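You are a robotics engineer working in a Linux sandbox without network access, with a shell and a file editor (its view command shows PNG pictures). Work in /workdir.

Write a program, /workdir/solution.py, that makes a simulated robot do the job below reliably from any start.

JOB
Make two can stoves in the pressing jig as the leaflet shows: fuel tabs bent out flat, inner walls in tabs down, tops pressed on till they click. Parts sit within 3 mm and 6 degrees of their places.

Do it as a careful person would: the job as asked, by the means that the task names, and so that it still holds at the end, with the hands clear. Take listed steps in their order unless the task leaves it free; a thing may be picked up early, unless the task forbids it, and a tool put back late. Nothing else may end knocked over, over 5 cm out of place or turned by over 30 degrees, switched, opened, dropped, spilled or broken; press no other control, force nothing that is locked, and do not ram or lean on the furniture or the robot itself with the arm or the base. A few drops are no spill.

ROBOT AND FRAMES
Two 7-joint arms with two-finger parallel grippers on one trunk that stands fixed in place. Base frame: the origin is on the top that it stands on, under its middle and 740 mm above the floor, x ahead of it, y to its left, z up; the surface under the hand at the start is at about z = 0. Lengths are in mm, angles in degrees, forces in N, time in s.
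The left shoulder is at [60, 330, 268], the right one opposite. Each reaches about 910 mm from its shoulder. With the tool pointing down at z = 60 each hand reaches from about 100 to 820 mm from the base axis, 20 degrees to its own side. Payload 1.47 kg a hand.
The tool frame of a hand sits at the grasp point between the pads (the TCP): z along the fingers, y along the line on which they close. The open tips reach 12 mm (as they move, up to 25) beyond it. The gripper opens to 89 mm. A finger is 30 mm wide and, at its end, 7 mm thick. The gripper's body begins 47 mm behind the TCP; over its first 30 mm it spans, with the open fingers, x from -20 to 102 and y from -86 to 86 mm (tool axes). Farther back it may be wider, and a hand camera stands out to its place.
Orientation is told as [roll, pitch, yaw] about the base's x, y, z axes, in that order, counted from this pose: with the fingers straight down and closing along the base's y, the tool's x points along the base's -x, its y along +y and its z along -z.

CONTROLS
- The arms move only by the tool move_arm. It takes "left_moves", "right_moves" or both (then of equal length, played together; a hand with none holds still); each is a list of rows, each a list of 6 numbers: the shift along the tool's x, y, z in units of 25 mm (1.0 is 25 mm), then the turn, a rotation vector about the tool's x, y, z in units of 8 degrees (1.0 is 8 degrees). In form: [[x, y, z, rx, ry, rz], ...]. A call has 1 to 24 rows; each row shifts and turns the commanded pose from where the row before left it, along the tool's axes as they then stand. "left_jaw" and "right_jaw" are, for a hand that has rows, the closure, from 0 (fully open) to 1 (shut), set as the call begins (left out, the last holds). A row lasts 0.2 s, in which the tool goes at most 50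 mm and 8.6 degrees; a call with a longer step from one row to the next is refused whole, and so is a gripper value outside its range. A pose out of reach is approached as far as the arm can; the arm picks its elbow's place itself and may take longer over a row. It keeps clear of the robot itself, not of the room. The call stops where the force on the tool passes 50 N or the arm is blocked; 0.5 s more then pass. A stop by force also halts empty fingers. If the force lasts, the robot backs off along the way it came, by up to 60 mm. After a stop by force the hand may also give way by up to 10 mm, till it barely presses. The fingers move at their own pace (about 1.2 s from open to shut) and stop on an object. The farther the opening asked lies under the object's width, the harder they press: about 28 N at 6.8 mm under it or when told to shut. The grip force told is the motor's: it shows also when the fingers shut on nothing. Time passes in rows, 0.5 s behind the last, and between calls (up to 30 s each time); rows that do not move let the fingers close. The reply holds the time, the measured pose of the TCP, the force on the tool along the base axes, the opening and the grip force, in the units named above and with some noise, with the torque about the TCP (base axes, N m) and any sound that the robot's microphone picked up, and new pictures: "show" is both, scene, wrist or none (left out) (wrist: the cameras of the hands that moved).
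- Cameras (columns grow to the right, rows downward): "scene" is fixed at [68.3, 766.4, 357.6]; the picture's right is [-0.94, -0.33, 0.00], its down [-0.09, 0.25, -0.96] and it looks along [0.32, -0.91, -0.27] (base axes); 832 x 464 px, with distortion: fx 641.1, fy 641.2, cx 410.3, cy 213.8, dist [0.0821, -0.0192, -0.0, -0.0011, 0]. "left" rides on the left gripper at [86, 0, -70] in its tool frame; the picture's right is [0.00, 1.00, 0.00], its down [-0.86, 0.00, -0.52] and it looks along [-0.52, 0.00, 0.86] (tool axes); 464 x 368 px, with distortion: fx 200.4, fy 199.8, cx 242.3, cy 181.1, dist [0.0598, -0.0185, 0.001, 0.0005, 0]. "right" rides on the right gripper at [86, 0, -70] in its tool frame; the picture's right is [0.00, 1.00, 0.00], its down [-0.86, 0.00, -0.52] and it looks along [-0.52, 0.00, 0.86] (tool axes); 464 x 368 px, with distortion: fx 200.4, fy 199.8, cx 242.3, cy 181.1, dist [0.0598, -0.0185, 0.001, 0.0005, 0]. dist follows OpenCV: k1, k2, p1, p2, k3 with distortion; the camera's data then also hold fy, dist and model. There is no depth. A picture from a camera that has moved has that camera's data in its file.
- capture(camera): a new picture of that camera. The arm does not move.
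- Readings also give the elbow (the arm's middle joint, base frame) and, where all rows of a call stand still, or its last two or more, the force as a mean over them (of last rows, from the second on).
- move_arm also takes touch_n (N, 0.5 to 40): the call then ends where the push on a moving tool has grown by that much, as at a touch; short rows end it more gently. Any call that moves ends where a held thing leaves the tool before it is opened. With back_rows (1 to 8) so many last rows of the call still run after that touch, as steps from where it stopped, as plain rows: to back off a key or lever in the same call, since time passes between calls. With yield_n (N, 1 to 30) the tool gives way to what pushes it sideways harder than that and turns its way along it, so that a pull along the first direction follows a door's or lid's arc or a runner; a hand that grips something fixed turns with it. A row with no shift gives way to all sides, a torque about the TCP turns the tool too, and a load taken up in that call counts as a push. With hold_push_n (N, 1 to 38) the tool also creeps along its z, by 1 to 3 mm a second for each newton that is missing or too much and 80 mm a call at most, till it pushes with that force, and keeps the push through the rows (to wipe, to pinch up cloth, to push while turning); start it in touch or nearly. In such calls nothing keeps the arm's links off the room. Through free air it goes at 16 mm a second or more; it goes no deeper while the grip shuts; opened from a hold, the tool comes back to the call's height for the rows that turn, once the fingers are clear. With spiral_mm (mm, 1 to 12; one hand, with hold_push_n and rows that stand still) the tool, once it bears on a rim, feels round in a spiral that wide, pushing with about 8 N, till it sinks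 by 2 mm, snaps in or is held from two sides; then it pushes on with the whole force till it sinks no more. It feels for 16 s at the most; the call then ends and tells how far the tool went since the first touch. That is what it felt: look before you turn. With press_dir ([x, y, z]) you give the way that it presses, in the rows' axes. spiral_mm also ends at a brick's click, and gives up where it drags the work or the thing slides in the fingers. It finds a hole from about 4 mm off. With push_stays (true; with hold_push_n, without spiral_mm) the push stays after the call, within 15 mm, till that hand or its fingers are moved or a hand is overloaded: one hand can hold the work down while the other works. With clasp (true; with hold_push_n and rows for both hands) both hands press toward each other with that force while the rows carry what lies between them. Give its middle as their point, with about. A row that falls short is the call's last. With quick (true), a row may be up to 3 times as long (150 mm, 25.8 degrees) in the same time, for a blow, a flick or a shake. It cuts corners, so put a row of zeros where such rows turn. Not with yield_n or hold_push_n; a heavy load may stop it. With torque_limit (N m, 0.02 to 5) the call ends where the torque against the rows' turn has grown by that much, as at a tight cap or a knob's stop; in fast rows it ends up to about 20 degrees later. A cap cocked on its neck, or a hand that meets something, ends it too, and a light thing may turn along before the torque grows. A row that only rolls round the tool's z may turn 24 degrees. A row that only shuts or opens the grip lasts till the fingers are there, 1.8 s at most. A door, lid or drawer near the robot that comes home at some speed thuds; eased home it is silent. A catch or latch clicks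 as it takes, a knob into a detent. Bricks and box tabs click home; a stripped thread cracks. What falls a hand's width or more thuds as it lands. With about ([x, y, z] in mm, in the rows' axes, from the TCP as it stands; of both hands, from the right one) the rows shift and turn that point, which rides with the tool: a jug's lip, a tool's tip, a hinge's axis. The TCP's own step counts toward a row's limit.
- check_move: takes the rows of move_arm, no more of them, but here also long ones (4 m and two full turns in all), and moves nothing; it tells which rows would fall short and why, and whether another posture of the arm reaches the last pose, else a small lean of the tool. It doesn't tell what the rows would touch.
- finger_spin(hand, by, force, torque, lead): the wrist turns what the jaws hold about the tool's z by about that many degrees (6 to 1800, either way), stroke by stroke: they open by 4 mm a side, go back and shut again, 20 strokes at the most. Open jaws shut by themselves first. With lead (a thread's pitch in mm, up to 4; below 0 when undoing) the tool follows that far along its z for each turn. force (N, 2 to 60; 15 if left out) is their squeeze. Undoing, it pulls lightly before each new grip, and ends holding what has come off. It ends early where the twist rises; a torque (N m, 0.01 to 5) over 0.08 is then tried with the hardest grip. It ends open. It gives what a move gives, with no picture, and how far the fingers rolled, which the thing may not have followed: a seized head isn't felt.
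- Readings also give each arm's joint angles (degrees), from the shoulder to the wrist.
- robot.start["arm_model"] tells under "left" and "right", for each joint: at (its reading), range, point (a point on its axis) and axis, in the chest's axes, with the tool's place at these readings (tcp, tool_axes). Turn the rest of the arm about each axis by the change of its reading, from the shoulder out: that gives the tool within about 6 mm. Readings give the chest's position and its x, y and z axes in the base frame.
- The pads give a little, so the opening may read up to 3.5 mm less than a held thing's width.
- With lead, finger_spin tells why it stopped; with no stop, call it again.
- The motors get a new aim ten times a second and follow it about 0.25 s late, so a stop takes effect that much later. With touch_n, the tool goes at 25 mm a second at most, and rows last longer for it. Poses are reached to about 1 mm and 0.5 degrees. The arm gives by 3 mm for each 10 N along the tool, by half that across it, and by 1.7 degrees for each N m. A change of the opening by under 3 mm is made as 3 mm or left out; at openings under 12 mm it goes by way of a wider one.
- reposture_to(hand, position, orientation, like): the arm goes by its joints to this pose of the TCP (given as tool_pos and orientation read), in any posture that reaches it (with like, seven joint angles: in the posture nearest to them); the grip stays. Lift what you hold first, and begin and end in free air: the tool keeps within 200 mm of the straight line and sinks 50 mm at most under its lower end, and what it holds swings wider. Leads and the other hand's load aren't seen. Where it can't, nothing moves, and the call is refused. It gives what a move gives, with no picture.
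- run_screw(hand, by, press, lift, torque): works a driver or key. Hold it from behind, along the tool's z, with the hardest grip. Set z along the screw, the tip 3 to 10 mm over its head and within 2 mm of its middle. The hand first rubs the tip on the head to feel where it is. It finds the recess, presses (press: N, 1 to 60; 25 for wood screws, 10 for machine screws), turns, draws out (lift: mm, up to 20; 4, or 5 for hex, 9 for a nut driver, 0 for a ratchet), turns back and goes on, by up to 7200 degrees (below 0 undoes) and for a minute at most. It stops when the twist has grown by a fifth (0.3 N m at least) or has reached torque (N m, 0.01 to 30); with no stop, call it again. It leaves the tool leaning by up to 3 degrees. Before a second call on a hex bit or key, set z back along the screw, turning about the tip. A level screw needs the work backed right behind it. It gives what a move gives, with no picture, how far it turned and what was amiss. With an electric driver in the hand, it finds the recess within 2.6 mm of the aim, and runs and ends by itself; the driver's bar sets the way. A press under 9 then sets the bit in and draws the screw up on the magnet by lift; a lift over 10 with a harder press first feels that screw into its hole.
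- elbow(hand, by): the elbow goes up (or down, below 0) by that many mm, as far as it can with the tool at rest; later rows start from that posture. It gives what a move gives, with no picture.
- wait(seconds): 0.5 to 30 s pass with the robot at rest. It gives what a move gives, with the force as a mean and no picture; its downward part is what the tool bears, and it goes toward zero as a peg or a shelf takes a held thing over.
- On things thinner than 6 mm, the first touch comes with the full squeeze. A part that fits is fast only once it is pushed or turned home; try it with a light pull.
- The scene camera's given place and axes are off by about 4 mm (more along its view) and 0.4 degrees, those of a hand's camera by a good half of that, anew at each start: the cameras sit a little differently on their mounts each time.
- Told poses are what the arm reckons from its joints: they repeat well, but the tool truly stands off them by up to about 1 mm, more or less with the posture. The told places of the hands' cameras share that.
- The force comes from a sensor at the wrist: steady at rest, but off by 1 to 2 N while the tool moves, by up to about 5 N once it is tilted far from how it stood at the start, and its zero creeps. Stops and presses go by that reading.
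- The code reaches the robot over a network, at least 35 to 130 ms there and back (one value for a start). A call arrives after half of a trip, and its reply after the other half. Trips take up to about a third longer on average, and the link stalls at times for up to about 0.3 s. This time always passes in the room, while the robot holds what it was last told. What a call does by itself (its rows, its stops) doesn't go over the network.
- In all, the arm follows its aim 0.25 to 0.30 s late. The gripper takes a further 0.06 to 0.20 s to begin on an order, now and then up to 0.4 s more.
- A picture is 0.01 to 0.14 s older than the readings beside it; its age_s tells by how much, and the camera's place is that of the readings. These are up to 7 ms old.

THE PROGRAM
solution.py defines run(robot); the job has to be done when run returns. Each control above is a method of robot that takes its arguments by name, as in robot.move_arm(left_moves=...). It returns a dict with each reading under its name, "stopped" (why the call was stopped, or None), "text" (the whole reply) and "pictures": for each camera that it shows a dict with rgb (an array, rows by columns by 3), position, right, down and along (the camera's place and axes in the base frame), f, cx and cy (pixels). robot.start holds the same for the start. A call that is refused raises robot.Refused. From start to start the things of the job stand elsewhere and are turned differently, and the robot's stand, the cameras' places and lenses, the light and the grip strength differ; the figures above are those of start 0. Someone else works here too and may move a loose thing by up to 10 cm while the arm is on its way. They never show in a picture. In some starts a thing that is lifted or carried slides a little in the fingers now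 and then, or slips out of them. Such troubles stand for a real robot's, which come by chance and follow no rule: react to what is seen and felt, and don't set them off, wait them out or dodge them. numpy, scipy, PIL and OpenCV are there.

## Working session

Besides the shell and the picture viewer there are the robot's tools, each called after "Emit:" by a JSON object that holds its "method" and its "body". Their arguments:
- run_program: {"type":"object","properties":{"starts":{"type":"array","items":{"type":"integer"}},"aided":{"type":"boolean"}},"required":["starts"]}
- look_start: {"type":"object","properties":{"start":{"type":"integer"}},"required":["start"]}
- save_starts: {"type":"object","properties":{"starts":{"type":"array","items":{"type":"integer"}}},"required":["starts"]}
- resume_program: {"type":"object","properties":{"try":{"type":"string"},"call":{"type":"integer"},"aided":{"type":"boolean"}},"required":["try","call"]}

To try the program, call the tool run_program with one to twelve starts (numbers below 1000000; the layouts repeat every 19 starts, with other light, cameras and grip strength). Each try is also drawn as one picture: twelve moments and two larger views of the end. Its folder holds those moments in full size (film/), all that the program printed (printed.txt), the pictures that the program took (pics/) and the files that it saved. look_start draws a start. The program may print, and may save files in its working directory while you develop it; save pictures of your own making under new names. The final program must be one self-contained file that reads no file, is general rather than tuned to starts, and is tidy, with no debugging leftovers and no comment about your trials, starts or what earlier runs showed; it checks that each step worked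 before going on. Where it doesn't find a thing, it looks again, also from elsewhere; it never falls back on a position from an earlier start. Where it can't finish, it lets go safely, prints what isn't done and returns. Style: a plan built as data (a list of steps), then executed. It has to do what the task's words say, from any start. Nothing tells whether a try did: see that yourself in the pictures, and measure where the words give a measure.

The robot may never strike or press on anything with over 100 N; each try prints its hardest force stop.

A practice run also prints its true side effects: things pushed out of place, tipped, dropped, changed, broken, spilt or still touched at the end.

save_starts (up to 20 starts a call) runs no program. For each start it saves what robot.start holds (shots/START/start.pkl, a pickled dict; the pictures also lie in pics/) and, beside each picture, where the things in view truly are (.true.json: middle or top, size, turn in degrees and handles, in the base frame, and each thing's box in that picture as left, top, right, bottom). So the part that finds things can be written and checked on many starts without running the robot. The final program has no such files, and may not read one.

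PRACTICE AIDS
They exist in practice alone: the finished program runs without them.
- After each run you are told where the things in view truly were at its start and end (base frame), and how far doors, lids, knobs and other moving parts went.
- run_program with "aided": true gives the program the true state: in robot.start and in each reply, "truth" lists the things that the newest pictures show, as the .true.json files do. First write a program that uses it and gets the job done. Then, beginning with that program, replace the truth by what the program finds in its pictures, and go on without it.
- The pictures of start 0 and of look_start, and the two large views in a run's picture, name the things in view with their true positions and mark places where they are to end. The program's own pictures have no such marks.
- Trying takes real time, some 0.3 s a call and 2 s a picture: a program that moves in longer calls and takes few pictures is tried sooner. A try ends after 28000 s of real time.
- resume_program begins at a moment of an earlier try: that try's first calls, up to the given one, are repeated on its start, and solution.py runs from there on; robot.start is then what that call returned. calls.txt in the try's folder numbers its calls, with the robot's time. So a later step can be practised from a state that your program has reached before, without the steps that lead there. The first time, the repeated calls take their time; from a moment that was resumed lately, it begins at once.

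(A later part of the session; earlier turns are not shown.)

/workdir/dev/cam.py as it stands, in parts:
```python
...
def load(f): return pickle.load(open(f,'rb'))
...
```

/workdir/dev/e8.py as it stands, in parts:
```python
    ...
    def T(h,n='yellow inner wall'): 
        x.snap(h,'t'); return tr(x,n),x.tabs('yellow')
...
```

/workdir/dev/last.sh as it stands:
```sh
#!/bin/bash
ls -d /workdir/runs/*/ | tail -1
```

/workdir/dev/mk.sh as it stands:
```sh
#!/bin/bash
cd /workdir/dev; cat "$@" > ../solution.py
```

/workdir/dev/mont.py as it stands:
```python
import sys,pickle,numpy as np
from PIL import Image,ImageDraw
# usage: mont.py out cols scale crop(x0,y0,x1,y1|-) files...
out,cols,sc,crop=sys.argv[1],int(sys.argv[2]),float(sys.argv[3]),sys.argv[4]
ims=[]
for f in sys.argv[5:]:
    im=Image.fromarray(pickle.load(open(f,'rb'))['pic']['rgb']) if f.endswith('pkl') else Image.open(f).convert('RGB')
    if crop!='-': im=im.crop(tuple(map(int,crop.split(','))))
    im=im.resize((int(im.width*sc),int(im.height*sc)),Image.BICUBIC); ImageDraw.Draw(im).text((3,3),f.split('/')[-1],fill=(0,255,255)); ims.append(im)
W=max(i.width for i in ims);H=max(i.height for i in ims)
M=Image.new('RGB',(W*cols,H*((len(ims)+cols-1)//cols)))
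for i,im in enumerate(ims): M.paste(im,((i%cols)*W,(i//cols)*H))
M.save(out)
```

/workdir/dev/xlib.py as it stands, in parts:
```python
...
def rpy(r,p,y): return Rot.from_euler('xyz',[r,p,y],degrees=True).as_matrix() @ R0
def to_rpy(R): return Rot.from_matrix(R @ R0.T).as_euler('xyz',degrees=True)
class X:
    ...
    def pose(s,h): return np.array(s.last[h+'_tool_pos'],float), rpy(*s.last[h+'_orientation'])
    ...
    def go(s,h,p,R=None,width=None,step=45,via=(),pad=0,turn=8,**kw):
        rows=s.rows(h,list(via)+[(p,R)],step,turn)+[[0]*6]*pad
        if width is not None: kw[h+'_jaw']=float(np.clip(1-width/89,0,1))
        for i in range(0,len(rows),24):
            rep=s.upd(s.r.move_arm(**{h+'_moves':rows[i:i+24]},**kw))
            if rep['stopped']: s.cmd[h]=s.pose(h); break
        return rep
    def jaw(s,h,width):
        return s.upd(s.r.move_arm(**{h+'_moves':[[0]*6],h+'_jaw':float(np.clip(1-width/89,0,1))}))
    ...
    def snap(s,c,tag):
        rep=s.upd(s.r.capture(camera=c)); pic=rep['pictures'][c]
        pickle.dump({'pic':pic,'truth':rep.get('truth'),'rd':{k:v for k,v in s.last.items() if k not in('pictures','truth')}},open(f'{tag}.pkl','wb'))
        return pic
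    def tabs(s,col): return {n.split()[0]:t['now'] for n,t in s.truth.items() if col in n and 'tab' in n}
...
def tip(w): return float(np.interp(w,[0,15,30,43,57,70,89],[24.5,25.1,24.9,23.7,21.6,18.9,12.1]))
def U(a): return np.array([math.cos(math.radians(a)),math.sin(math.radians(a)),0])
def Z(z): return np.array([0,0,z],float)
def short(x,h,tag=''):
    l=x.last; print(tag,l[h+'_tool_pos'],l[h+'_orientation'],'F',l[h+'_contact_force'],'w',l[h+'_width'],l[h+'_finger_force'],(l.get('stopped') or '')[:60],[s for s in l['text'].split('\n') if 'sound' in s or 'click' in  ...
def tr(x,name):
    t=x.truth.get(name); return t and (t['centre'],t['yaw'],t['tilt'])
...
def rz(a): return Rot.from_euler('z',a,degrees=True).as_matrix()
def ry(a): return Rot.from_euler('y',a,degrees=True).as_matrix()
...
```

Emit:
{"method": "run_program", "body": {"starts": [1], "aided": true}}

```text
start 1: the program ran to its end; ended at 33 s after 26 calls; force stops 0; side effects: slim wall yellow is still touched; picture: runs/010_start1/film.png
truly, at the start (base frame, mm): green can bottom middle [441.0, -251.0, 23.0], turned -166.0 degrees; green inner wall middle [265.0, 85.0, 27.0], turned 90.0 degrees; yellow can bottom middle [439.0, -84.0, 23.0], turned -2.0 degrees; yellow inner wall middle [265.0, -295.0, 27.0], turned 90.0 degrees; green can top middle [345.0, 169.0, 27.0], turned 165.0 degrees; yellow can top middle [335.0, -405.0, 27.0], turned -90.0 degrees; three dot green fuel tab middle [257.0, 105.0, 42.0], turned to 25.0 degrees (shut 0.0, open 90.0); one dot green fuel tab middle [251.0, 68.0, 42.0], turned to 25.0 degrees (shut 0.0, open 90.0); one dot yellow fuel tab middle [252.0, -312.0, 42.0], turned to 25.0 degrees (shut 0.0, open 90.0); pressing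 jig middle [335.0, -105.0, 24.0], turned -90.0 degrees; stove leaflet middle [611.0, -79.0, 133.0], turned -91.0 degrees; stove making board middle [335.0, -105.0, 15.0], turned -90.0 degrees
truly, at the end (base frame, mm): green can bottom middle [441.0, -251.0, 23.0], turned -166.0 degrees; green inner wall middle [265.0, 85.0, 27.0], turned 90.0 degrees; yellow can bottom middle [439.0, -84.0, 23.0], turned -2.0 degrees; yellow inner wall middle [339.0, -92.0, 108.0], turned -8.0 degrees; green can top middle [345.0, 169.0, 27.0], turned 165.0 degrees; yellow can top middle [335.0, -405.0, 27.0], turned -90.0 degrees; three dot yellow fuel tab middle [358.0, -101.0, 92.0], turned to 25.0 degrees (shut 0.0, open 90.0); one dot yellow fuel tab middle [320.0, -101.0, 93.0], turned to 25.0 degrees (shut 0.0, open 90.0); pressing jig middle [335.0, -105.0, 24.0], turned -90.0 degrees; stove making board middle [335.0, -105.0, 15.0], turned -90.0 degrees; two dot green fuel tab middle [287.0, 82.0, 42.0], turned to 25.0 degrees (shut 0.0, open 90.0); one dot green fuel tab middle [251.0, 68.0, 42.0], turned to 25.0 degrees (shut 0.0, open 90.0); stove leaflet middle [611.0, -79.0, 133.0], turned -91.0 degrees; green camp t-shirt middle [596.0, -535.0, 35.0], its own corners (two of the hem, then the upper outer ends) [[677.0, -539.0, 2.0], [601.0, -558.0, 1.0], [580.0, -436.0, 1.0], [657.0, -608.0, 3.0]], the middle of its top edge [504.0, -482.0, 2.0], 17% lying open
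truly, parts that move: three dot green fuel tab turns from 0 (shut) to 90 (open) degrees: 25 at the start, 25 to 25 on the way, 25 at the end; one dot green fuel tab turns from 0 (shut) to 90 (open) degrees: 25 at the start, 25 to 25 on the way, 25 at the end; one dot yellow fuel tab turns from 0 (shut) to 90 (open) degrees: 25 at the start, 25 to 25 on the way, 25 at the end; two dot yellow fuel tab turns from 0 (shut) to 90 (open) degrees: 25 at the start, 25 to 25 on the way, 25 at the end; three dot yellow fuel tab turns from 0 (shut) to 90 (open) degrees: 25 at the start, 25 to 25 on the way, 25 at the end; two dot green fuel tab turns from 0 (shut) to 90 (open) degrees: 25 at the start, 25 to 25 on the way, 25 at the end
 [-0.13, -0.03, -0.08] w 66.1 0.0 None 
[77.0, -116.0, -98.6, 165.4, -58.7, 38.3, -175.0] [52.0, 595.0, 132.0]
 right 15.9 [341.6, -15.2, 268.2] [116.7, 37.6, 39.1] F [-0.1, 0.8, 0.2] M [0.02, 0.0, 0.05] w 42.5 27.8 None 
[111.5, -97.1, -99.1, 144.3, 21.0, 40.3, -164.9] [214.9, -580.0, 223.0]
(([331.0, -1.0, 279.0], 0.0, 89), {'one': 25.0, 'two': 25.0, 'three': 25.0})
 [335.7, 16.1, 275.4] [-83.1, -42.7, -2.7] F [-0.2, 0.7, -0.7] w 66.1 0.0  []
 [333.2, 15.0, 277.3] [-83.7, -42.9, -2.7] F [-3.1, 0.7, 3.6] w 42.8 28.2  []
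 [344.3, -16.1, 266.0] [116.4, 37.8, 38.8] F [3.2, 0.5, -4.3] w 42.5 27.7  []
 [336.1, 16.1, 275.1] [-83.1, -42.7, -2.7] F [0.0, 0.5, -0.6] w 42.8 28.0  []
(([337.0, -1.0, 273.0], -1.0, 93), {'one': 25.0, 'two': 25.0, 'three': 25.0})
(([339.0, -92.0, 108.0], -8.0, 176), {'one': 25.0, 'two': 25.0, 'three': 25.0})
[('one dot yellow fuel tab', [322.0, -101.0, 95.0]), ('two dot yellow fuel tab', [339.0, -70.0, 98.0]), ('three dot yellow fuel tab', [357.0, -101.0, 95.0])]
............................................................................................................................................................................................................................................................................................................................................................................................................................................................................................................................................................................................................................................................................................................................................................................................................................................................................................................................................................................................................................................................................................................................................................................................................................................................................................................................................................................................................................................................................................................................................................
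```

```bash
cd $(/workdir/dev/last.sh); grep -v '^\.\.\.' printed.txt; tail -1 calls.txt;  python3 ../../dev/mont.py ../../pics/t.png 5 1.6 130,90,350,290 h?.pkl
```

```text
grip [281.9, -298.4, 42.0] [-0.1, 29.9, -8.9] F [0.4, -0.8, 0.3] w 42.5 28.0  []
 left 12.9 [332.4, 98.7, 282.7] [-83.2, -42.8, -2.7] F [-0.1, 0.6, -1.1] M [-0.13, -0.03, -0.08] w 66.1 0.0 None 
[77.0, -116.0, -98.6, 165.4, -58.7, 38.3, -175.0] [52.0, 595.0, 132.0]
 right 15.9 [341.6, -15.2, 268.2] [116.7, 37.6, 39.1] F [-0.1, 0.8, 0.2] M [0.02, 0.0, 0.05] w 42.5 27.8 None 
[111.5, -97.1, -99.1, 144.3, 21.0, 40.3, -164.9] [214.9, -580.0, 223.0]
(([331.0, -1.0, 279.0], 0.0, 89), {'one': 25.0, 'two': 25.0, 'three': 25.0})
 [335.7, 16.1, 275.4] [-83.1, -42.7, -2.7] F [-0.2, 0.7, -0.7] w 66.1 0.0  []
 [333.2, 15.0, 277.3] [-83.7, -42.9, -2.7] F [-3.1, 0.7, 3.6] w 42.8 28.2  []
 [344.3, -16.1, 266.0] [116.4, 37.8, 38.8] F [3.2, 0.5, -4.3] w 42.5 27.7  []
 [336.1, 16.1, 275.1] [-83.1, -42.7, -2.7] F [0.0, 0.5, -0.6] w 42.8 28.0  []
(([337.0, -1.0, 273.0], -1.0, 93), {'one': 25.0, 'two': 25.0, 'three': 25.0})
(([339.0, -92.0, 108.0], -8.0, 176), {'one': 25.0, 'two': 25.0, 'three': 25.0})
[('one dot yellow fuel tab', [322.0, -101.0, 95.0]), ('two dot yellow fuel tab', [339.0, -70.0, 98.0]), ('three dot yellow fuel tab', [357.0, -101.0, 95.0])]
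26 33.0 s capture
```

View /workdir/pics/t.png

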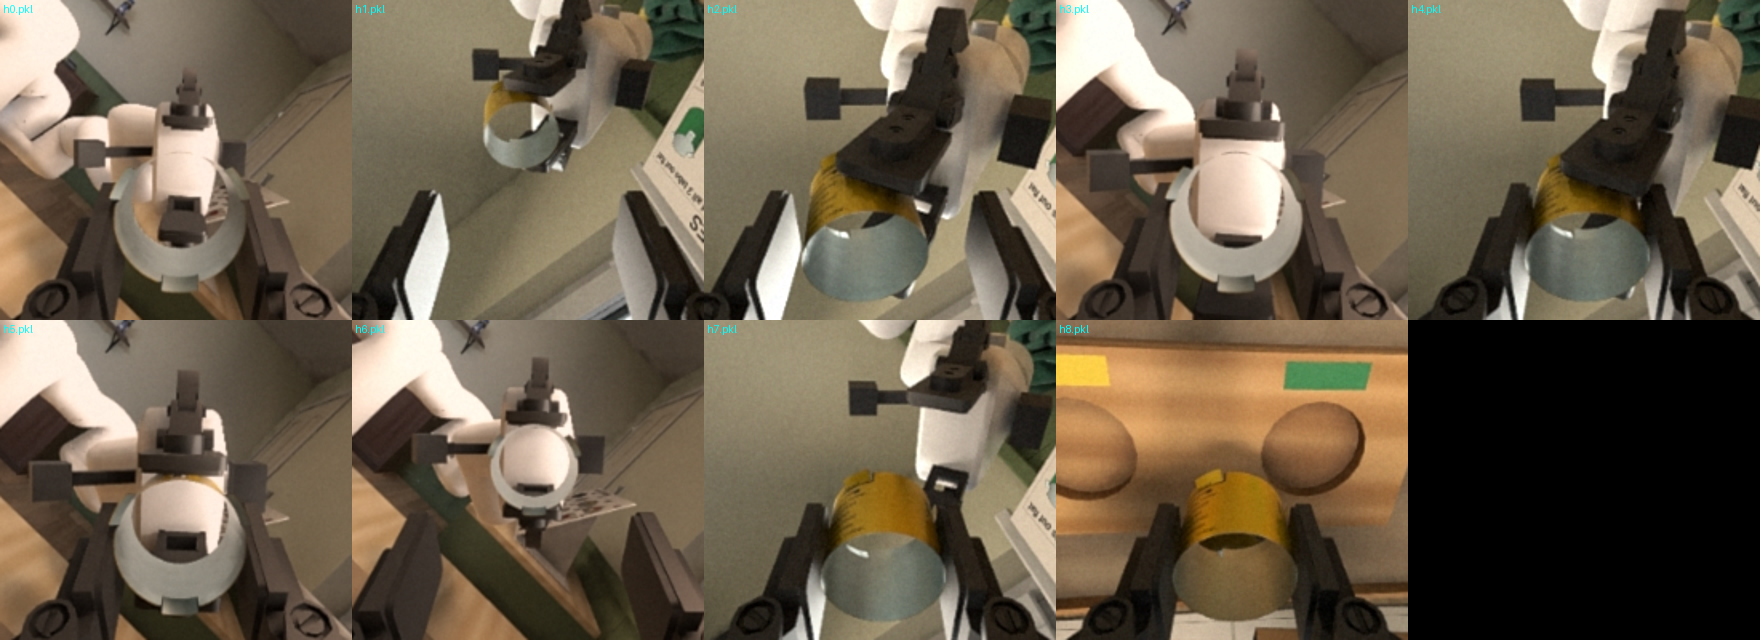

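```bash
cd /workdir/dev
cat > kin.py <<'EOF'
import numpy as np,pickle
from xlib import *
M=pickle.load(open('/workdir/shots/1/start.pkl','rb'))['arm_model']
def fk(h,q):
    m=M[h]; R=np.eye(3); t=np.array([0,0,268.]); ax=[];pt=[]
    for i in range(7):
        a=np.array(m['axis'][i]); a=a/np.linalg.norm(a); p=np.array(m['point'][i])
        ax.append(R@a); pt.append(R@p+t)
        Q=Rot.from_rotvec(a*np.radians(q[i]-m['at'][i])).as_matrix()
        t=R@(p-Q@p)+t; R=R@Q
    return R@np.array(m['tcp'])+t, R@np.array(m['tool_axes']).T, np.array(ax),np.array(pt)
RG=np.array(M['right']['range'])
def ik(h,p,R,q0,qref=None,it=80):
    q=np.array(q0,float)
    for _ in range(it):
        P,Q,ax,pt=fk(h,q)
        e=np.r_[(p-P)/300,Rot.from_matrix(R@Q.T).as_rotvec()]
        J=np.r_[np.cross(ax,P-pt).T/300,ax.T]
        Ji=J.T@np.linalg.inv(J@J.T+1e-4*np.eye(6)); d=Ji@e
        if qref is not None: d=d+(np.eye(7)-Ji@J)@np.radians(qref-q)*.2
        d*=min(1,.3/max(1e-9,np.abs(d).max())); q=np.clip(q+np.degrees(d),RG[:,0],RG[:,1])
    return q,np.linalg.norm(e)*300,pt
if __name__=='__main__':
    print(fk('right',[115.4,-97.0,-88.2,138.1,-9.5,46.8,-171.0])[0], fk('left',[64.4,-92.7,-88.6,167.1,-2.9,38.7,-175.3])[0])
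    np.set_printoptions(suppress=True,linewidth=200)
    q0=np.array([57,-30,-20,125,-10,78,-135.])
    for H in [[330,0,280],[400,0,350]]:
      for tilt in [0,30]:
        for sp in [0,45,90,135,180,270]:
            R=rpy(90,0,0)@rz(sp)@ry(tilt)
            for qr in [np.array([80,-40,-50,125,-10,60,-150+sp]),np.array([40,-10,0,110,-60,60,-100+sp])]:
                q,e,pt=ik('right',np.array(H)-R@[8*tilt/30,0,20],R,qr,qr)
                print(H,tilt,sp,q.round(),round(e,1),'elbow',pt[3].round(),'margin',np.minimum(q-RG[:,0],RG[:,1]-q).min().round())
EOF
python3 kin.py
```

```text
[348.00052409 -14.87703362 279.0853734 ] [329.7919465  150.45663285 280.39833884]
[330, 0, 280] 0 0 [ 101.  -90.  -91.  167.  -11.    2. -169.] 0.0 elbow [ 169. -607.  265.] margin 6.0
[330, 0, 280] 0 0 [ 102. -100. -101.  162.  -60.    8. -134.] 0.0 elbow [ 169. -600.  208.] margin 16.0
[330, 0, 280] 0 45 [ 101.  -90.  -91.  167.  -11.    2. -125.] 0.0 elbow [ 169. -607.  265.] margin 14.0
[330, 0, 280] 0 45 [ 102. -100. -101.  162.  -60.    8.  -89.] 0.0 elbow [ 169. -600.  208.] margin 16.0
[330, 0, 280] 0 90 [101. -90. -91. 167. -11.   2. -80.] 0.0 elbow [ 169. -607.  265.] margin 14.0
[330, 0, 280] 0 90 [ 102. -100. -101.  162.  -60.    8.  -44.] 0.0 elbow [ 169. -600.  209.] margin 16.0
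[330, 0, 280] 0 135 [101. -90. -91. 167. -11.   2. -34.] 0.0 elbow [ 169. -607.  265.] margin 14.0
[330, 0, 280] 0 135 [ 102. -100. -101.  162.  -60.    8.    1.] 0.0 elbow [ 169. -600.  209.] margin 16.0
[330, 0, 280] 0 180 [101. -90. -91. 167. -11.   2.  11.] 0.0 elbow [ 169. -607.  265.] margin 14.0
[330, 0, 280] 0 180 [ 102. -100. -101.  162.  -60.    8.   46.] 0.0 elbow [ 169. -600.  209.] margin 16.0
[330, 0, 280] 0 270 [101. -90. -91. 167. -11.   2. 101.] 0.0 elbow [ 169. -607.  265.] margin 14.0
[330, 0, 280] 0 270 [ 102. -100. -101.  162.  -60.    8.  136.] 0.0 elbow [ 169. -600.  209.] margin 16.0
[330, 0, 280] 30 0 [ 116.  -91.  -88.  138.   -1.   46. -175.] 12.2 elbow [ 234. -572.  264.] margin 0.0
[330, 0, 280] 30 0 [ 117. -111.  -87.  137.  -27.   51. -158.] 0.0 elbow [ 230. -552.  166.] margin 5.0
[330, 0, 280] 30 45 [ 110. -110. -101.  145.    1.   38. -150.] 0.0 elbow [ 200. -569.  160.] margin 6.0
[330, 0, 280] 30 45 [ 106. -116. -104.  144.  -23.   41. -132.] 55.8 elbow [ 179. -564.  129.] margin 0.0
[330, 0, 280] 30 90 [  94. -116. -120.  161.   -6.   15. -117.] 56.1 elbow [ 121. -578.  116.] margin 0.0
[330, 0, 280] 30 90 [ 128. -103. -121.  136. -120.  -40.   -2.] 0.0 elbow [ 269. -520.  174.] margin 13.0
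[330, 0, 280] 30 135 [ 113. -116. -126.  172.  -44.  -36.  -50.] 3.6 elbow [ 197. -543.  112.] margin 0.0
[330, 0, 280] 30 135 [ -8.  51.  41. 160. -53. -95.  11.] 47.9 elbow [ 315. -333.  421.] margin 0.0
[330, 0, 280] 30 180 [138. -63. -91. 177.  -7. -76.  28.] 0.1 elbow [ 290. -465.  400.] margin 4.0
[330, 0, 280] 30 180 [ 35.   9.   3. 173. -21. -92.  89.] 0.0 elbow [ 139. -270.  549.] margin 3.0
[330, 0, 280] 30 270 [ 93. -57. -57. 158.   2.  18. 123.] 0.0 elbow [ 117. -558.  450.] margin 23.0
[330, 0, 280] 30 270 [101. -69. -68. 157. -35.  22. 149.] 0.0 elbow [ 157. -583.  391.] margin 24.0
[400, 0, 350] 0 0 [ 108.  -87.  -78.  152.   -4.    9. -163.] 0.0 elbow [ 199. -592.  296.] margin 12.0
[400, 0, 350] 0 0 [ 111. -100.  -84.  149.  -48.   16. -131.] 0.0 elbow [ 212. -581.  221.] margin 16.0
[400, 0, 350] 0 45 [ 108.  -87.  -78.  152.   -4.    9. -118.] 0.0 elbow [ 199. -592.  296.] margin 29.0
[400, 0, 350] 0 45 [ 111. -100.  -84.  149.  -48.   16.  -86.] 0.0 elbow [ 212. -581.  221.] margin 16.0
[400, 0, 350] 0 90 [108. -87. -78. 152.  -4.   9. -73.] 0.0 elbow [ 199. -592.  296.] margin 29.0
[400, 0, 350] 0 90 [ 111. -100.  -84.  149.  -48.   16.  -41.] 0.0 elbow [ 212. -582.  221.] margin 16.0
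[400, 0, 350] 0 135 [108. -87. -78. 152.  -4.   9. -28.] 0.0 elbow [ 199. -592.  296.] margin 29.0
[400, 0, 350] 0 135 [ 111. -100.  -84.  149.  -48.   16.    4.] 0.0 elbow [ 212. -582.  221.] margin 16.0
[400, 0, 350] 0 180 [108. -87. -78. 152.  -4.   9.  17.] 0.0 elbow [ 199. -592.  296.] margin 29.0
[400, 0, 350] 0 180 [ 111. -100.  -84.  149.  -48.   16.   49.] 0.0 elbow [ 212. -582.  221.] margin 16.0
[400, 0, 350] 0 270 [108. -87. -78. 152.  -4.   9. 107.] 0.0 elbow [ 199. -592.  296.] margin 29.0
[400, 0, 350] 0 270 [ 111. -100.  -84.  149.  -48.   16.  139.] 0.0 elbow [ 212. -581.  221.] margin 16.0
[400, 0, 350] 30 0 [ 124.  -85.  -81.  121.    6.   54. -174.] 0.0 elbow [ 265. -543.  303.] margin 1.0
[400, 0, 350] 30 0 [ 129. -107.  -74.  120.  -22.   58. -153.] 0.0 elbow [ 277. -520.  196.] margin 9.0
[400, 0, 350] 30 45 [ 120. -107.  -87.  132.    6.   40. -142.] 0.0 elbow [ 245. -548.  187.] margin 9.0
[400, 0, 350] 30 45 [ 121. -116.  -84.  132.  -20.   42. -124.] 40.8 elbow [ 243. -530.  144.] margin 0.0
[400, 0, 350] 30 90 [ 110. -116.  -97.  151.   -5.   11. -103.] 54.2 elbow [ 199. -557.  134.] margin 0.0
[400, 0, 350] 30 90 [ 107. -116. -103.  150.  -36.   16.  -80.] 116.1 elbow [ 184. -563.  129.] margin 0.0
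[400, 0, 350] 30 135 [ 122. -104.  -98.  164.  -31.  -38.  -33.] 0.0 elbow [ 254. -542.  189.] margin 12.0
[400, 0, 350] 30 135 [  7.  26.  20. 150. -44. -95.  46.] 42.8 elbow [ 230. -291.  510.] margin 0.0
[400, 0, 350] 30 180 [116. -55. -74. 168.  -6. -50.  42.] 0.0 elbow [ 205. -516.  449.] margin 13.0
[400, 0, 350] 30 180 [ 35.  -4. -11. 162. -38. -72. 103.] 0.0 elbow [  92. -320.  564.] margin 19.0
[400, 0, 350] 30 270 [ 98. -52. -58. 140.   6.  30. 121.] 0.0 elbow [ 134. -534.  471.] margin 41.0
[400, 0, 350] 30 270 [108. -68. -64. 139. -27.  34. 146.] 0.0 elbow [ 188. -564.  400.] margin 29.0
```

```bash
cd /workdir/dev
cat > e9.py <<'EOF'
def run(robot):
    x=X(robot); h='left'; N='yellow inner wall'
    def T():
        x.snap(h,'t'); return tr(x,N),x.tabs('yellow')
    J=np.array([335,-105,0.]); g=11+tip(43)
    T(); x.go(h,[331,-118,85]); x.go(h,[331,-118,60],step=3,touch_n=3); x.jaw(h,66); x.go(h,[335+60,-105,130]); x.snap(h,'d0'); print(T())
    c=np.array(x.truth[N]['centre'])*[1,1,0]
    dirs={}
    for n,t in x.truth.items():
        if 'yellow fuel' in n:
            a=np.degrees(np.arctan2(t['axis'][1],t['axis'][0]))+90
            if U(a)@(np.array(t['pivot'])-c)<0: a+=180
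            dirs[n.split()[0]]=a
    print(dirs)
    a0=dirs['two']; yaw=(a0-90+90)%180-90
    x.go(h,c+Z(120),rpy(0,0,yaw)); x.go(h,c+Z(39+g),step=10,pad=1); x.jaw(h,20); short(x,h)
    x.go(h,c+Z(120))
    for k,(name,rel,cor,r0,out) in enumerate([('two',0,(-1,-1),19,0),('one',120,(1,1),19,0),('three',240,(1,-1),19,2.5)]):
        V=J+[55*cor[0],125*cor[1],0]; d=np.degrees(np.arctan2(-cor[1],-cor[0]))
        R=rpy(0,0,yaw+(d-a0-rel+180)%360-180); print('--',name,to_rpy(R).round())
        P=lambda r,z: V-U(d)*r+Z(39+g+z)
        x.go(h,P(r0,50),R); x.go(h,P(r0,3),step=12,pad=1); print(T())
        for j,z in enumerate([-1.5,-3,-4.5,-6,-7.5,-9]):
            x.go(h,P(r0+out*min(1,j/3),z),step=1,pad=2); f=x.last[h+'_contact_force']; print(z,round(x.pose(h)[0][2]-39-g,1),f,*T())
        x.snap(h,f'c{k}')
        x.go(h,P(r0+out,50),step=10); print(T())
    print('.'*1500)
EOF
./mk.sh xlib.py e9.py
```

```text
(no output)
```

Emit:
{"method": "resume_program", "body": {"try": "runs/010_start1", "call": 26, "aided": true}}

```text
start 1: the program crashed; ended at 39 s after 7 calls; force stops 0; side effects: none; picture: runs/011_start1/film.png
truly, at the start (base frame, mm): green can bottom middle [441.0, -251.0, 23.0], turned -166.0 degrees; green inner wall middle [265.0, 85.0, 27.0], turned 90.0 degrees; yellow can bottom middle [439.0, -84.0, 23.0], turned -2.0 degrees; yellow inner wall middle [265.0, -295.0, 27.0], turned 90.0 degrees; green can top middle [345.0, 169.0, 27.0], turned 165.0 degrees; yellow can top middle [335.0, -405.0, 27.0], turned -90.0 degrees; three dot green fuel tab middle [257.0, 105.0, 42.0], turned to 25.0 degrees (shut 0.0, open 90.0); one dot green fuel tab middle [251.0, 68.0, 42.0], turned to 25.0 degrees (shut 0.0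, open 90.0); one dot yellow fuel tab middle [252.0, -312.0, 42.0], turned to 25.0 degrees (shut 0.0, open 90.0); pressing jig middle [335.0, -105.0, 24.0], turned -90.0 degrees; stove leaflet middle [611.0, -79.0, 133.0], turned -91.0 degrees; stove making board middle [335.0, -105.0, 15.0], turned -90.0 degrees
truly, at the end (base frame, mm): green can bottom middle [441.0, -251.0, 23.0], turned -166.0 degrees; green inner wall middle [265.0, 85.0, 27.0], turned 90.0 degrees; yellow can bottom middle [439.0, -84.0, 23.0], turned -2.0 degrees; yellow inner wall middle [338.0, -102.0, 57.0], turned -4.0 degrees; green can top middle [345.0, 169.0, 27.0], turned 165.0 degrees; yellow can top middle [335.0, -405.0, 27.0], turned -90.0 degrees; one dot yellow fuel tab middle [320.0, -114.0, 42.0], turned to 25.0 degrees (shut 0.0, open 90.0); pressing jig middle [335.0, -105.0, 24.0], turned -90.0 degrees; stove making board middle [335.0, -105.0, 15.0], turned -90.0 degrees; stove leaflet middle [611.0, -79.0, 133.0], turned -91.0 degrees; two dot green fuel tab middle [287.0, 82.0, 42.0], turned to 25.0 degrees (shut 0.0, open 90.0); green camp t-shirt middle [596.0, -535.0, 35.0], its own corners (two of the hem, then the upper outer ends) [[677.0, -539.0, 2.0], [601.0, -558.0, 1.0], [580.0, -436.0, 1.0], [657.0, -608.0, 3.0]], the middle of its top edge [504.0, -482.0, 2.0], 17% lying open
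truly, parts that move: three dot green fuel tab turns from 0 (shut) to 90 (open) degrees: 25 at the start, 25 to 25 on the way, 25 at the end; one dot green fuel tab turns from 0 (shut) to 90 (open) degrees: 25 at the start, 25 to 25 on the way, 25 at the end; one dot yellow fuel tab turns from 0 (shut) to 90 (open) degrees: 25 at the start, 25 to 25 on the way, 25 at the end; three dot yellow fuel tab turns from 0 (shut) to 90 (open) degrees: 25 at the start, 25 to 25 on the way, 25 at the end; two dot green fuel tab turns from 0 (shut) to 90 (open) degrees: 25 at the start, 25 to 25 on the way, 25 at the end
(([338.0, -102.0, 57.0], -4.0, 180), {'three': 25.0, 'one': 25.0})
{'three': np.float64(-25.537434390636335), 'one': np.float64(214.80401175271322)}
Traceback (most recent call last):
  File "solution.py", line 73, in run
    a0=dirs['two']; yaw=(a0-90+90)%180-90
       ~~~~^^^^^^^
KeyError: 'two'
```

```bash
cd $(/workdir/dev/last.sh); grep -v '^\.\.\.' printed.txt | tr -d "'"; tail -1 calls.txt;  python3 ../../dev/mont.py ../../pics/t.png 4 1.8 130,50,350,290 d0.pkl c?.pkl
```

```text
(([338.0, -102.0, 57.0], -4.0, 180), {three: 25.0, one: 25.0})
{three: np.float64(-25.537434390636335), one: np.float64(214.80401175271322)}
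Traceback (most recent call last):
  File "solution.py", line 73, in run
    a0=dirs[two]; yaw=(a0-90+90)%180-90
       ~~~~^^^^^^^
KeyError: two
33 39.4 s captureTraceback (most recent call last):
  File "/workdir/runs/011_start1/../../dev/mont.py", line 7, in <module>
    im=Image.fromarray(pickle.load(open(f,'rb'))['pic']['rgb']) if f.endswith('pkl') else Image.open(f).convert('RGB')
                                   ~~~~^^^^^^^^
FileNotFoundError: [Errno 2] No such file or directory: 'c?.pkl'
```

View /workdir/pics/t.png

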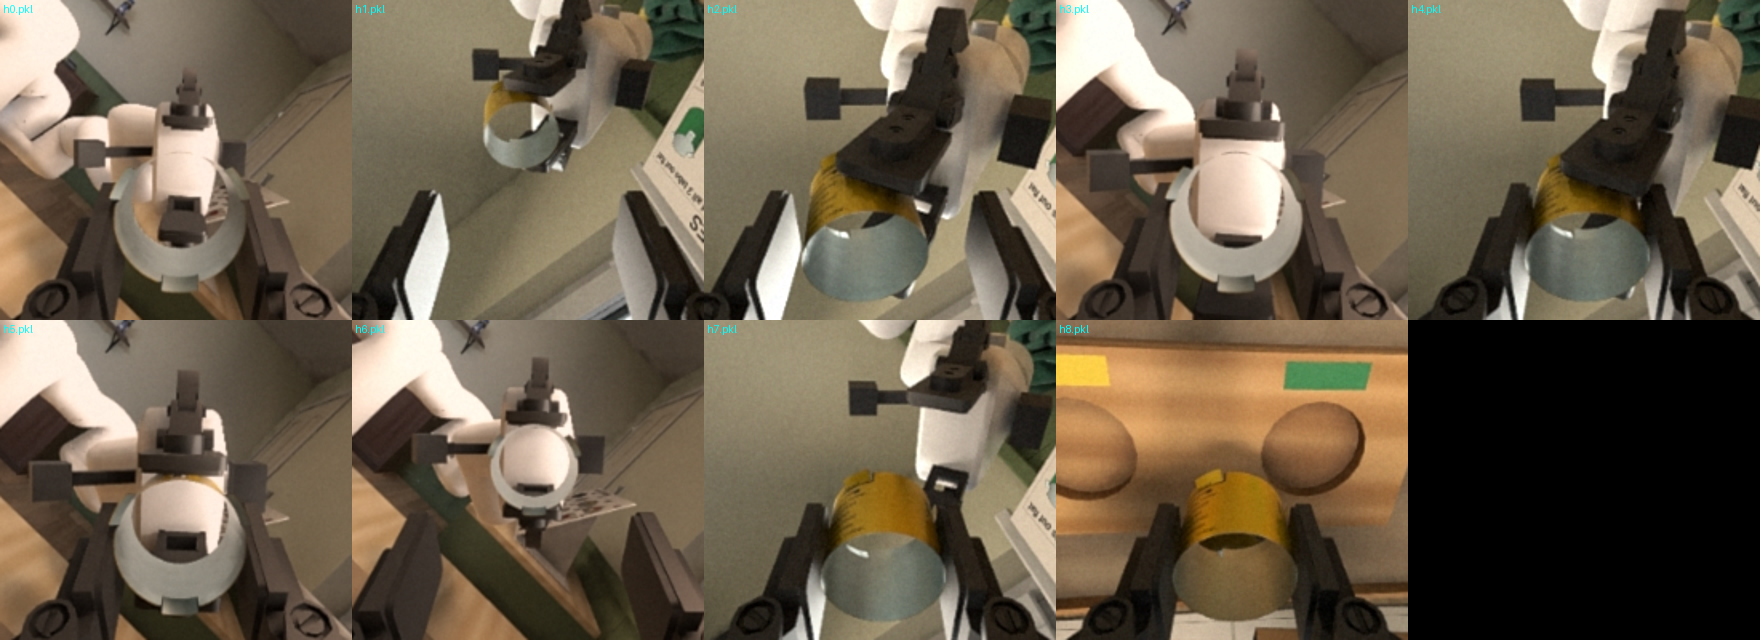

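```bash
cd /workdir/dev && python3 - <<'EOF'
s=open('e9.py').read()
a=s.index("    dirs={}"); b=s.index("; yaw=(a0")
s=s[:a]+"    a0=x.truth[N]['yaw']+98.6"+s[b:]
s=s.replace("    T(); x.go(h,[331,-118,85]); x.go(h,[331,-118,60],step=3,touch_n=3); x.jaw(h,66); x.go(h,[335+60,-105,130]); x.snap","    x.snap")
open('e9.py','w').write(s)
EOF
./mk.sh xlib.py e9.py
```

```text
(no output)
```

Emit:
{"method": "resume_program", "body": {"try": "runs/011_start1", "call": 33, "aided": true}}

```text
start 1: the program ran to its end; ended at 92 s after 60 calls; force stops 0; side effects: slim wall yellow is still touched; picture: runs/012_start1/film.png
truly, at the start (base frame, mm): green can bottom middle [441.0, -251.0, 23.0], turned -166.0 degrees; green inner wall middle [265.0, 85.0, 27.0], turned 90.0 degrees; yellow can bottom middle [439.0, -84.0, 23.0], turned -2.0 degrees; yellow inner wall middle [265.0, -295.0, 27.0], turned 90.0 degrees; green can top middle [345.0, 169.0, 27.0], turned 165.0 degrees; yellow can top middle [335.0, -405.0, 27.0], turned -90.0 degrees; three dot green fuel tab middle [257.0, 105.0, 42.0], turned to 25.0 degrees (shut 0.0, open 90.0); one dot green fuel tab middle [251.0, 68.0, 42.0], turned to 25.0 degrees (shut 0.0, open 90.0); one dot yellow fuel tab middle [252.0, -312.0, 42.0], turned to 25.0 degrees (shut 0.0, open 90.0); pressing jig middle [335.0, -105.0, 24.0], turned -90.0 degrees; stove leaflet middle [611.0, -79.0, 133.0], turned -91.0 degrees; stove making board middle [335.0, -105.0, 15.0], turned -90.0 degrees
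truly, at the end (base frame, mm): green can bottom middle [441.0, -251.0, 23.0], turned -166.0 degrees; green inner wall middle [265.0, 85.0, 27.0], turned 90.0 degrees; yellow can bottom middle [439.0, -84.0, 23.0], turned -2.0 degrees; yellow inner wall middle [434.0, -35.0, 129.0], turned -162.0 degrees; green can top middle [345.0, 169.0, 27.0], turned 165.0 degrees; yellow can top middle [335.0, -405.0, 27.0], turned -90.0 degrees; three dot yellow fuel tab middle [413.0, -33.0, 115.0], turned to 25.0 degrees (shut 0.0, open 90.0); two dot yellow fuel tab middle [444.0, -54.0, 114.0], turned to 25.0 degrees (shut 0.0, open 90.0); one dot yellow fuel tab middle [447.0, -16.0, 115.0], turned to 25.0 degrees (shut 0.0, open 90.0); pressing jig middle [335.0, -105.0, 24.0], turned -90.0 degrees; stove making board middle [335.0, -105.0, 15.0], turned -90.0 degrees; stove leaflet middle [611.0, -79.0, 133.0], turned -91.0 degrees; two dot green fuel tab middle [287.0, 82.0, 42.0], turned to 25.0 degrees (shut 0.0, open 90.0); one dot green fuel tab middle [251.0, 68.0, 42.0], turned to 25.0 degrees (shut 0.0, open 90.0); three dot green fuel tab middle [257.0, 105.0, 42.0], turned to 25.0 degrees (shut 0.0, open 90.0); green camp t-shirt middle [596.0, -535.0, 35.0], its own corners (two of the hem, then the upper outer ends) [[677.0, -539.0, 2.0], [601.0, -558.0, 1.0], [580.0, -436.0, 1.0], [657.0, -608.0, 3.0]], the middle of its top edge [504.0, -482.0, 2.0], 17% lying open
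truly, parts that move: three dot green fuel tab turns from 0 (shut) to 90 (open) degrees: 25 at the start, 25 to 25 on the way, 25 at the end; one dot green fuel tab turns from 0 (shut) to 90 (open) degrees: 25 at the start, 25 to 25 on the way, 25 at the end; one dot yellow fuel tab turns from 0 (shut) to 90 (open) degrees: 25 at the start, 25 to 25 on the way, 25 at the end; three dot yellow fuel tab turns from 0 (shut) to 90 (open) degrees: 25 at the start, 25 to 25 on the way, 25 at the end; two dot green fuel tab turns from 0 (shut) to 90 (open) degrees: 25 at the start, 25 to 25 on the way, 25 at the end; two dot yellow fuel tab turns from 0 (shut) to 90 (open) degrees: 25 at the start, 25 to 25 on the way, 25 at the end
.0}
-9 11.2 [0.0, -0.1, 0.4] ([248.0, 173.0, 69.0], 48.0, 180) {'one': 25.0, 'three': 25.0, 'two': 25.0}
(([248.0, 173.0, 128.0], 48.0, 180), {'one': 25.0, 'three': 25.0, 'two': 25.0})
-- three [  0.   0. 165.]
(([431.0, -34.0, 82.0], -162.0, 180), {'one': 25.0, 'three': 25.0, 'two': 25.0})
-1.5 19.4 [0.0, -0.4, 0.2] ([432.0, -34.0, 78.0], -162.0, 180) {'one': 25.0, 'three': 25.0, 'two': 25.0}
-3 18.4 [-0.1, -0.3, 0.2] ([433.0, -34.0, 76.0], -162.0, 180) {'one': 25.0, 'three': 25.0, 'two': 25.0}
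-4.5 16.4 [0.2, -0.2, 0.4] ([433.0, -35.0, 74.0], -162.0, 180) {'one': 25.0, 'three': 25.0, 'two': 25.0}
-6 15.4 [0.1, -0.2, 0.3] ([434.0, -34.0, 73.0], -162.0, 180) {'one': 25.0, 'three': 25.0, 'two': 25.0}
-7.5 13.3 [0.1, -0.2, 0.2] ([434.0, -34.0, 71.0], -162.0, 180) {'one': 25.0, 'three': 25.0, 'two': 25.0}
-9 12.4 [0.0, -0.3, 0.2] ([434.0, -34.0, 70.0], -162.0, 180) {'one': 25.0, 'three': 25.0, 'two': 25.0}
(([434.0, -35.0, 129.0], -162.0, 180), {'one': 25.0, 'three': 25.0, 'two': 25.0})
............................................................................................................................................................................................................................................................................................................................................................................................................................................................................................................................................................................................................................................................................................................................................................................................................................................................................................................................................................................................................................................................................................................................................................................................................................................................................................................................................................................................................................................................................................................................................................
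```

```bash
cd $(/workdir/dev/last.sh); grep -v '^\.\.\.' printed.txt | tr -d "'"; tail -1 calls.txt;  python3 ../../dev/mont.py ../../pics/t.png 4 1.8 130,50,350,290 d0.pkl c?.pkl
```

```text
(([338.0, -102.0, 57.0], -4.0, 180), {one: 25.0})
 [338.3, -101.5, 72.8] [0.2, 0.0, 4.4] F [0.1, 0.1, 0.5] w 42.5 28.7  []
-- two [  0.   0. -45.]
(([327.0, -125.0, 80.0], -12.0, 180), {one: 25.0, three: 25.0, two: 25.0})
-1.5 17.6 [0.1, 0.0, 0.1] ([327.0, -125.0, 76.0], -12.0, 180) {one: 25.0, three: 25.0, two: 25.0}
-3 16.6 [0.1, -0.1, 0.0] ([327.0, -125.0, 75.0], -12.0, 180) {one: 25.0, three: 25.0, two: 25.0}
-4.5 15.7 [0.1, 0.1, 0.0] ([327.0, -125.0, 74.0], -12.0, 180) {one: 25.0, three: 25.0, two: 25.0}
-6 13.6 [0.0, 0.0, 0.1] ([327.0, -125.0, 72.0], -12.0, 180) {one: 25.0, three: 25.0, two: 25.0}
-7.5 12.6 [-0.1, -0.1, 0.2] ([327.0, -125.0, 71.0], -12.0, 180) {one: 25.0, three: 25.0, two: 25.0}
-9 10.9 [0.1, -0.1, 0.2] ([327.0, -125.0, 69.0], -12.0, 180) {one: 25.0, three: 25.0, two: 25.0}
(([327.0, -124.0, 128.0], -12.0, 180), {one: 25.0, three: 25.0, two: 25.0})
-- one [ 0.  0. 15.]
(([248.0, 173.0, 81.0], 48.0, 180), {one: 25.0, three: 25.0, two: 25.0})
-1.5 18.5 [0.0, -0.2, 0.2] ([248.0, 173.0, 76.0], 48.0, 180) {one: 25.0, three: 25.0, two: 25.0}
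-3 17.3 [0.1, -0.2, 0.2] ([248.0, 173.0, 75.0], 48.0, 180) {one: 25.0, three: 25.0, two: 25.0}
-4.5 15.2 [0.0, 0.0, 0.0] ([248.0, 173.0, 73.0], 48.0, 180) {one: 25.0, three: 25.0, two: 25.0}
-6 14.1 [-0.1, -0.1, 0.3] ([248.0, 173.0, 72.0], 48.0, 180) {one: 25.0, three: 25.0, two: 25.0}
-7.5 13.3 [-0.1, -0.2, 0.3] ([248.0, 173.0, 71.0], 48.0, 180) {one: 25.0, three: 25.0, two: 25.0}
-9 11.2 [0.0, -0.1, 0.4] ([248.0, 173.0, 69.0], 48.0, 180) {one: 25.0, three: 25.0, two: 25.0}
(([248.0, 173.0, 128.0], 48.0, 180), {one: 25.0, three: 25.0, two: 25.0})
-- three [  0.   0. 165.]
(([431.0, -34.0, 82.0], -162.0, 180), {one: 25.0, three: 25.0, two: 25.0})
-1.5 19.4 [0.0, -0.4, 0.2] ([432.0, -34.0, 78.0], -162.0, 180) {one: 25.0, three: 25.0, two: 25.0}
-3 18.4 [-0.1, -0.3, 0.2] ([433.0, -34.0, 76.0], -162.0, 180) {one: 25.0, three: 25.0, two: 25.0}
-4.5 16.4 [0.2, -0.2, 0.4] ([433.0, -35.0, 74.0], -162.0, 180) {one: 25.0, three: 25.0, two: 25.0}
-6 15.4 [0.1, -0.2, 0.3] ([434.0, -34.0, 73.0], -162.0, 180) {one: 25.0, three: 25.0, two: 25.0}
-7.5 13.3 [0.1, -0.2, 0.2] ([434.0, -34.0, 71.0], -162.0, 180) {one: 25.0, three: 25.0, two: 25.0}
-9 12.4 [0.0, -0.3, 0.2] ([434.0, -34.0, 70.0], -162.0, 180) {one: 25.0, three: 25.0, two: 25.0}
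(([434.0, -35.0, 129.0], -162.0, 180), {one: 25.0, three: 25.0, two: 25.0})
93 91.5 s capture
```

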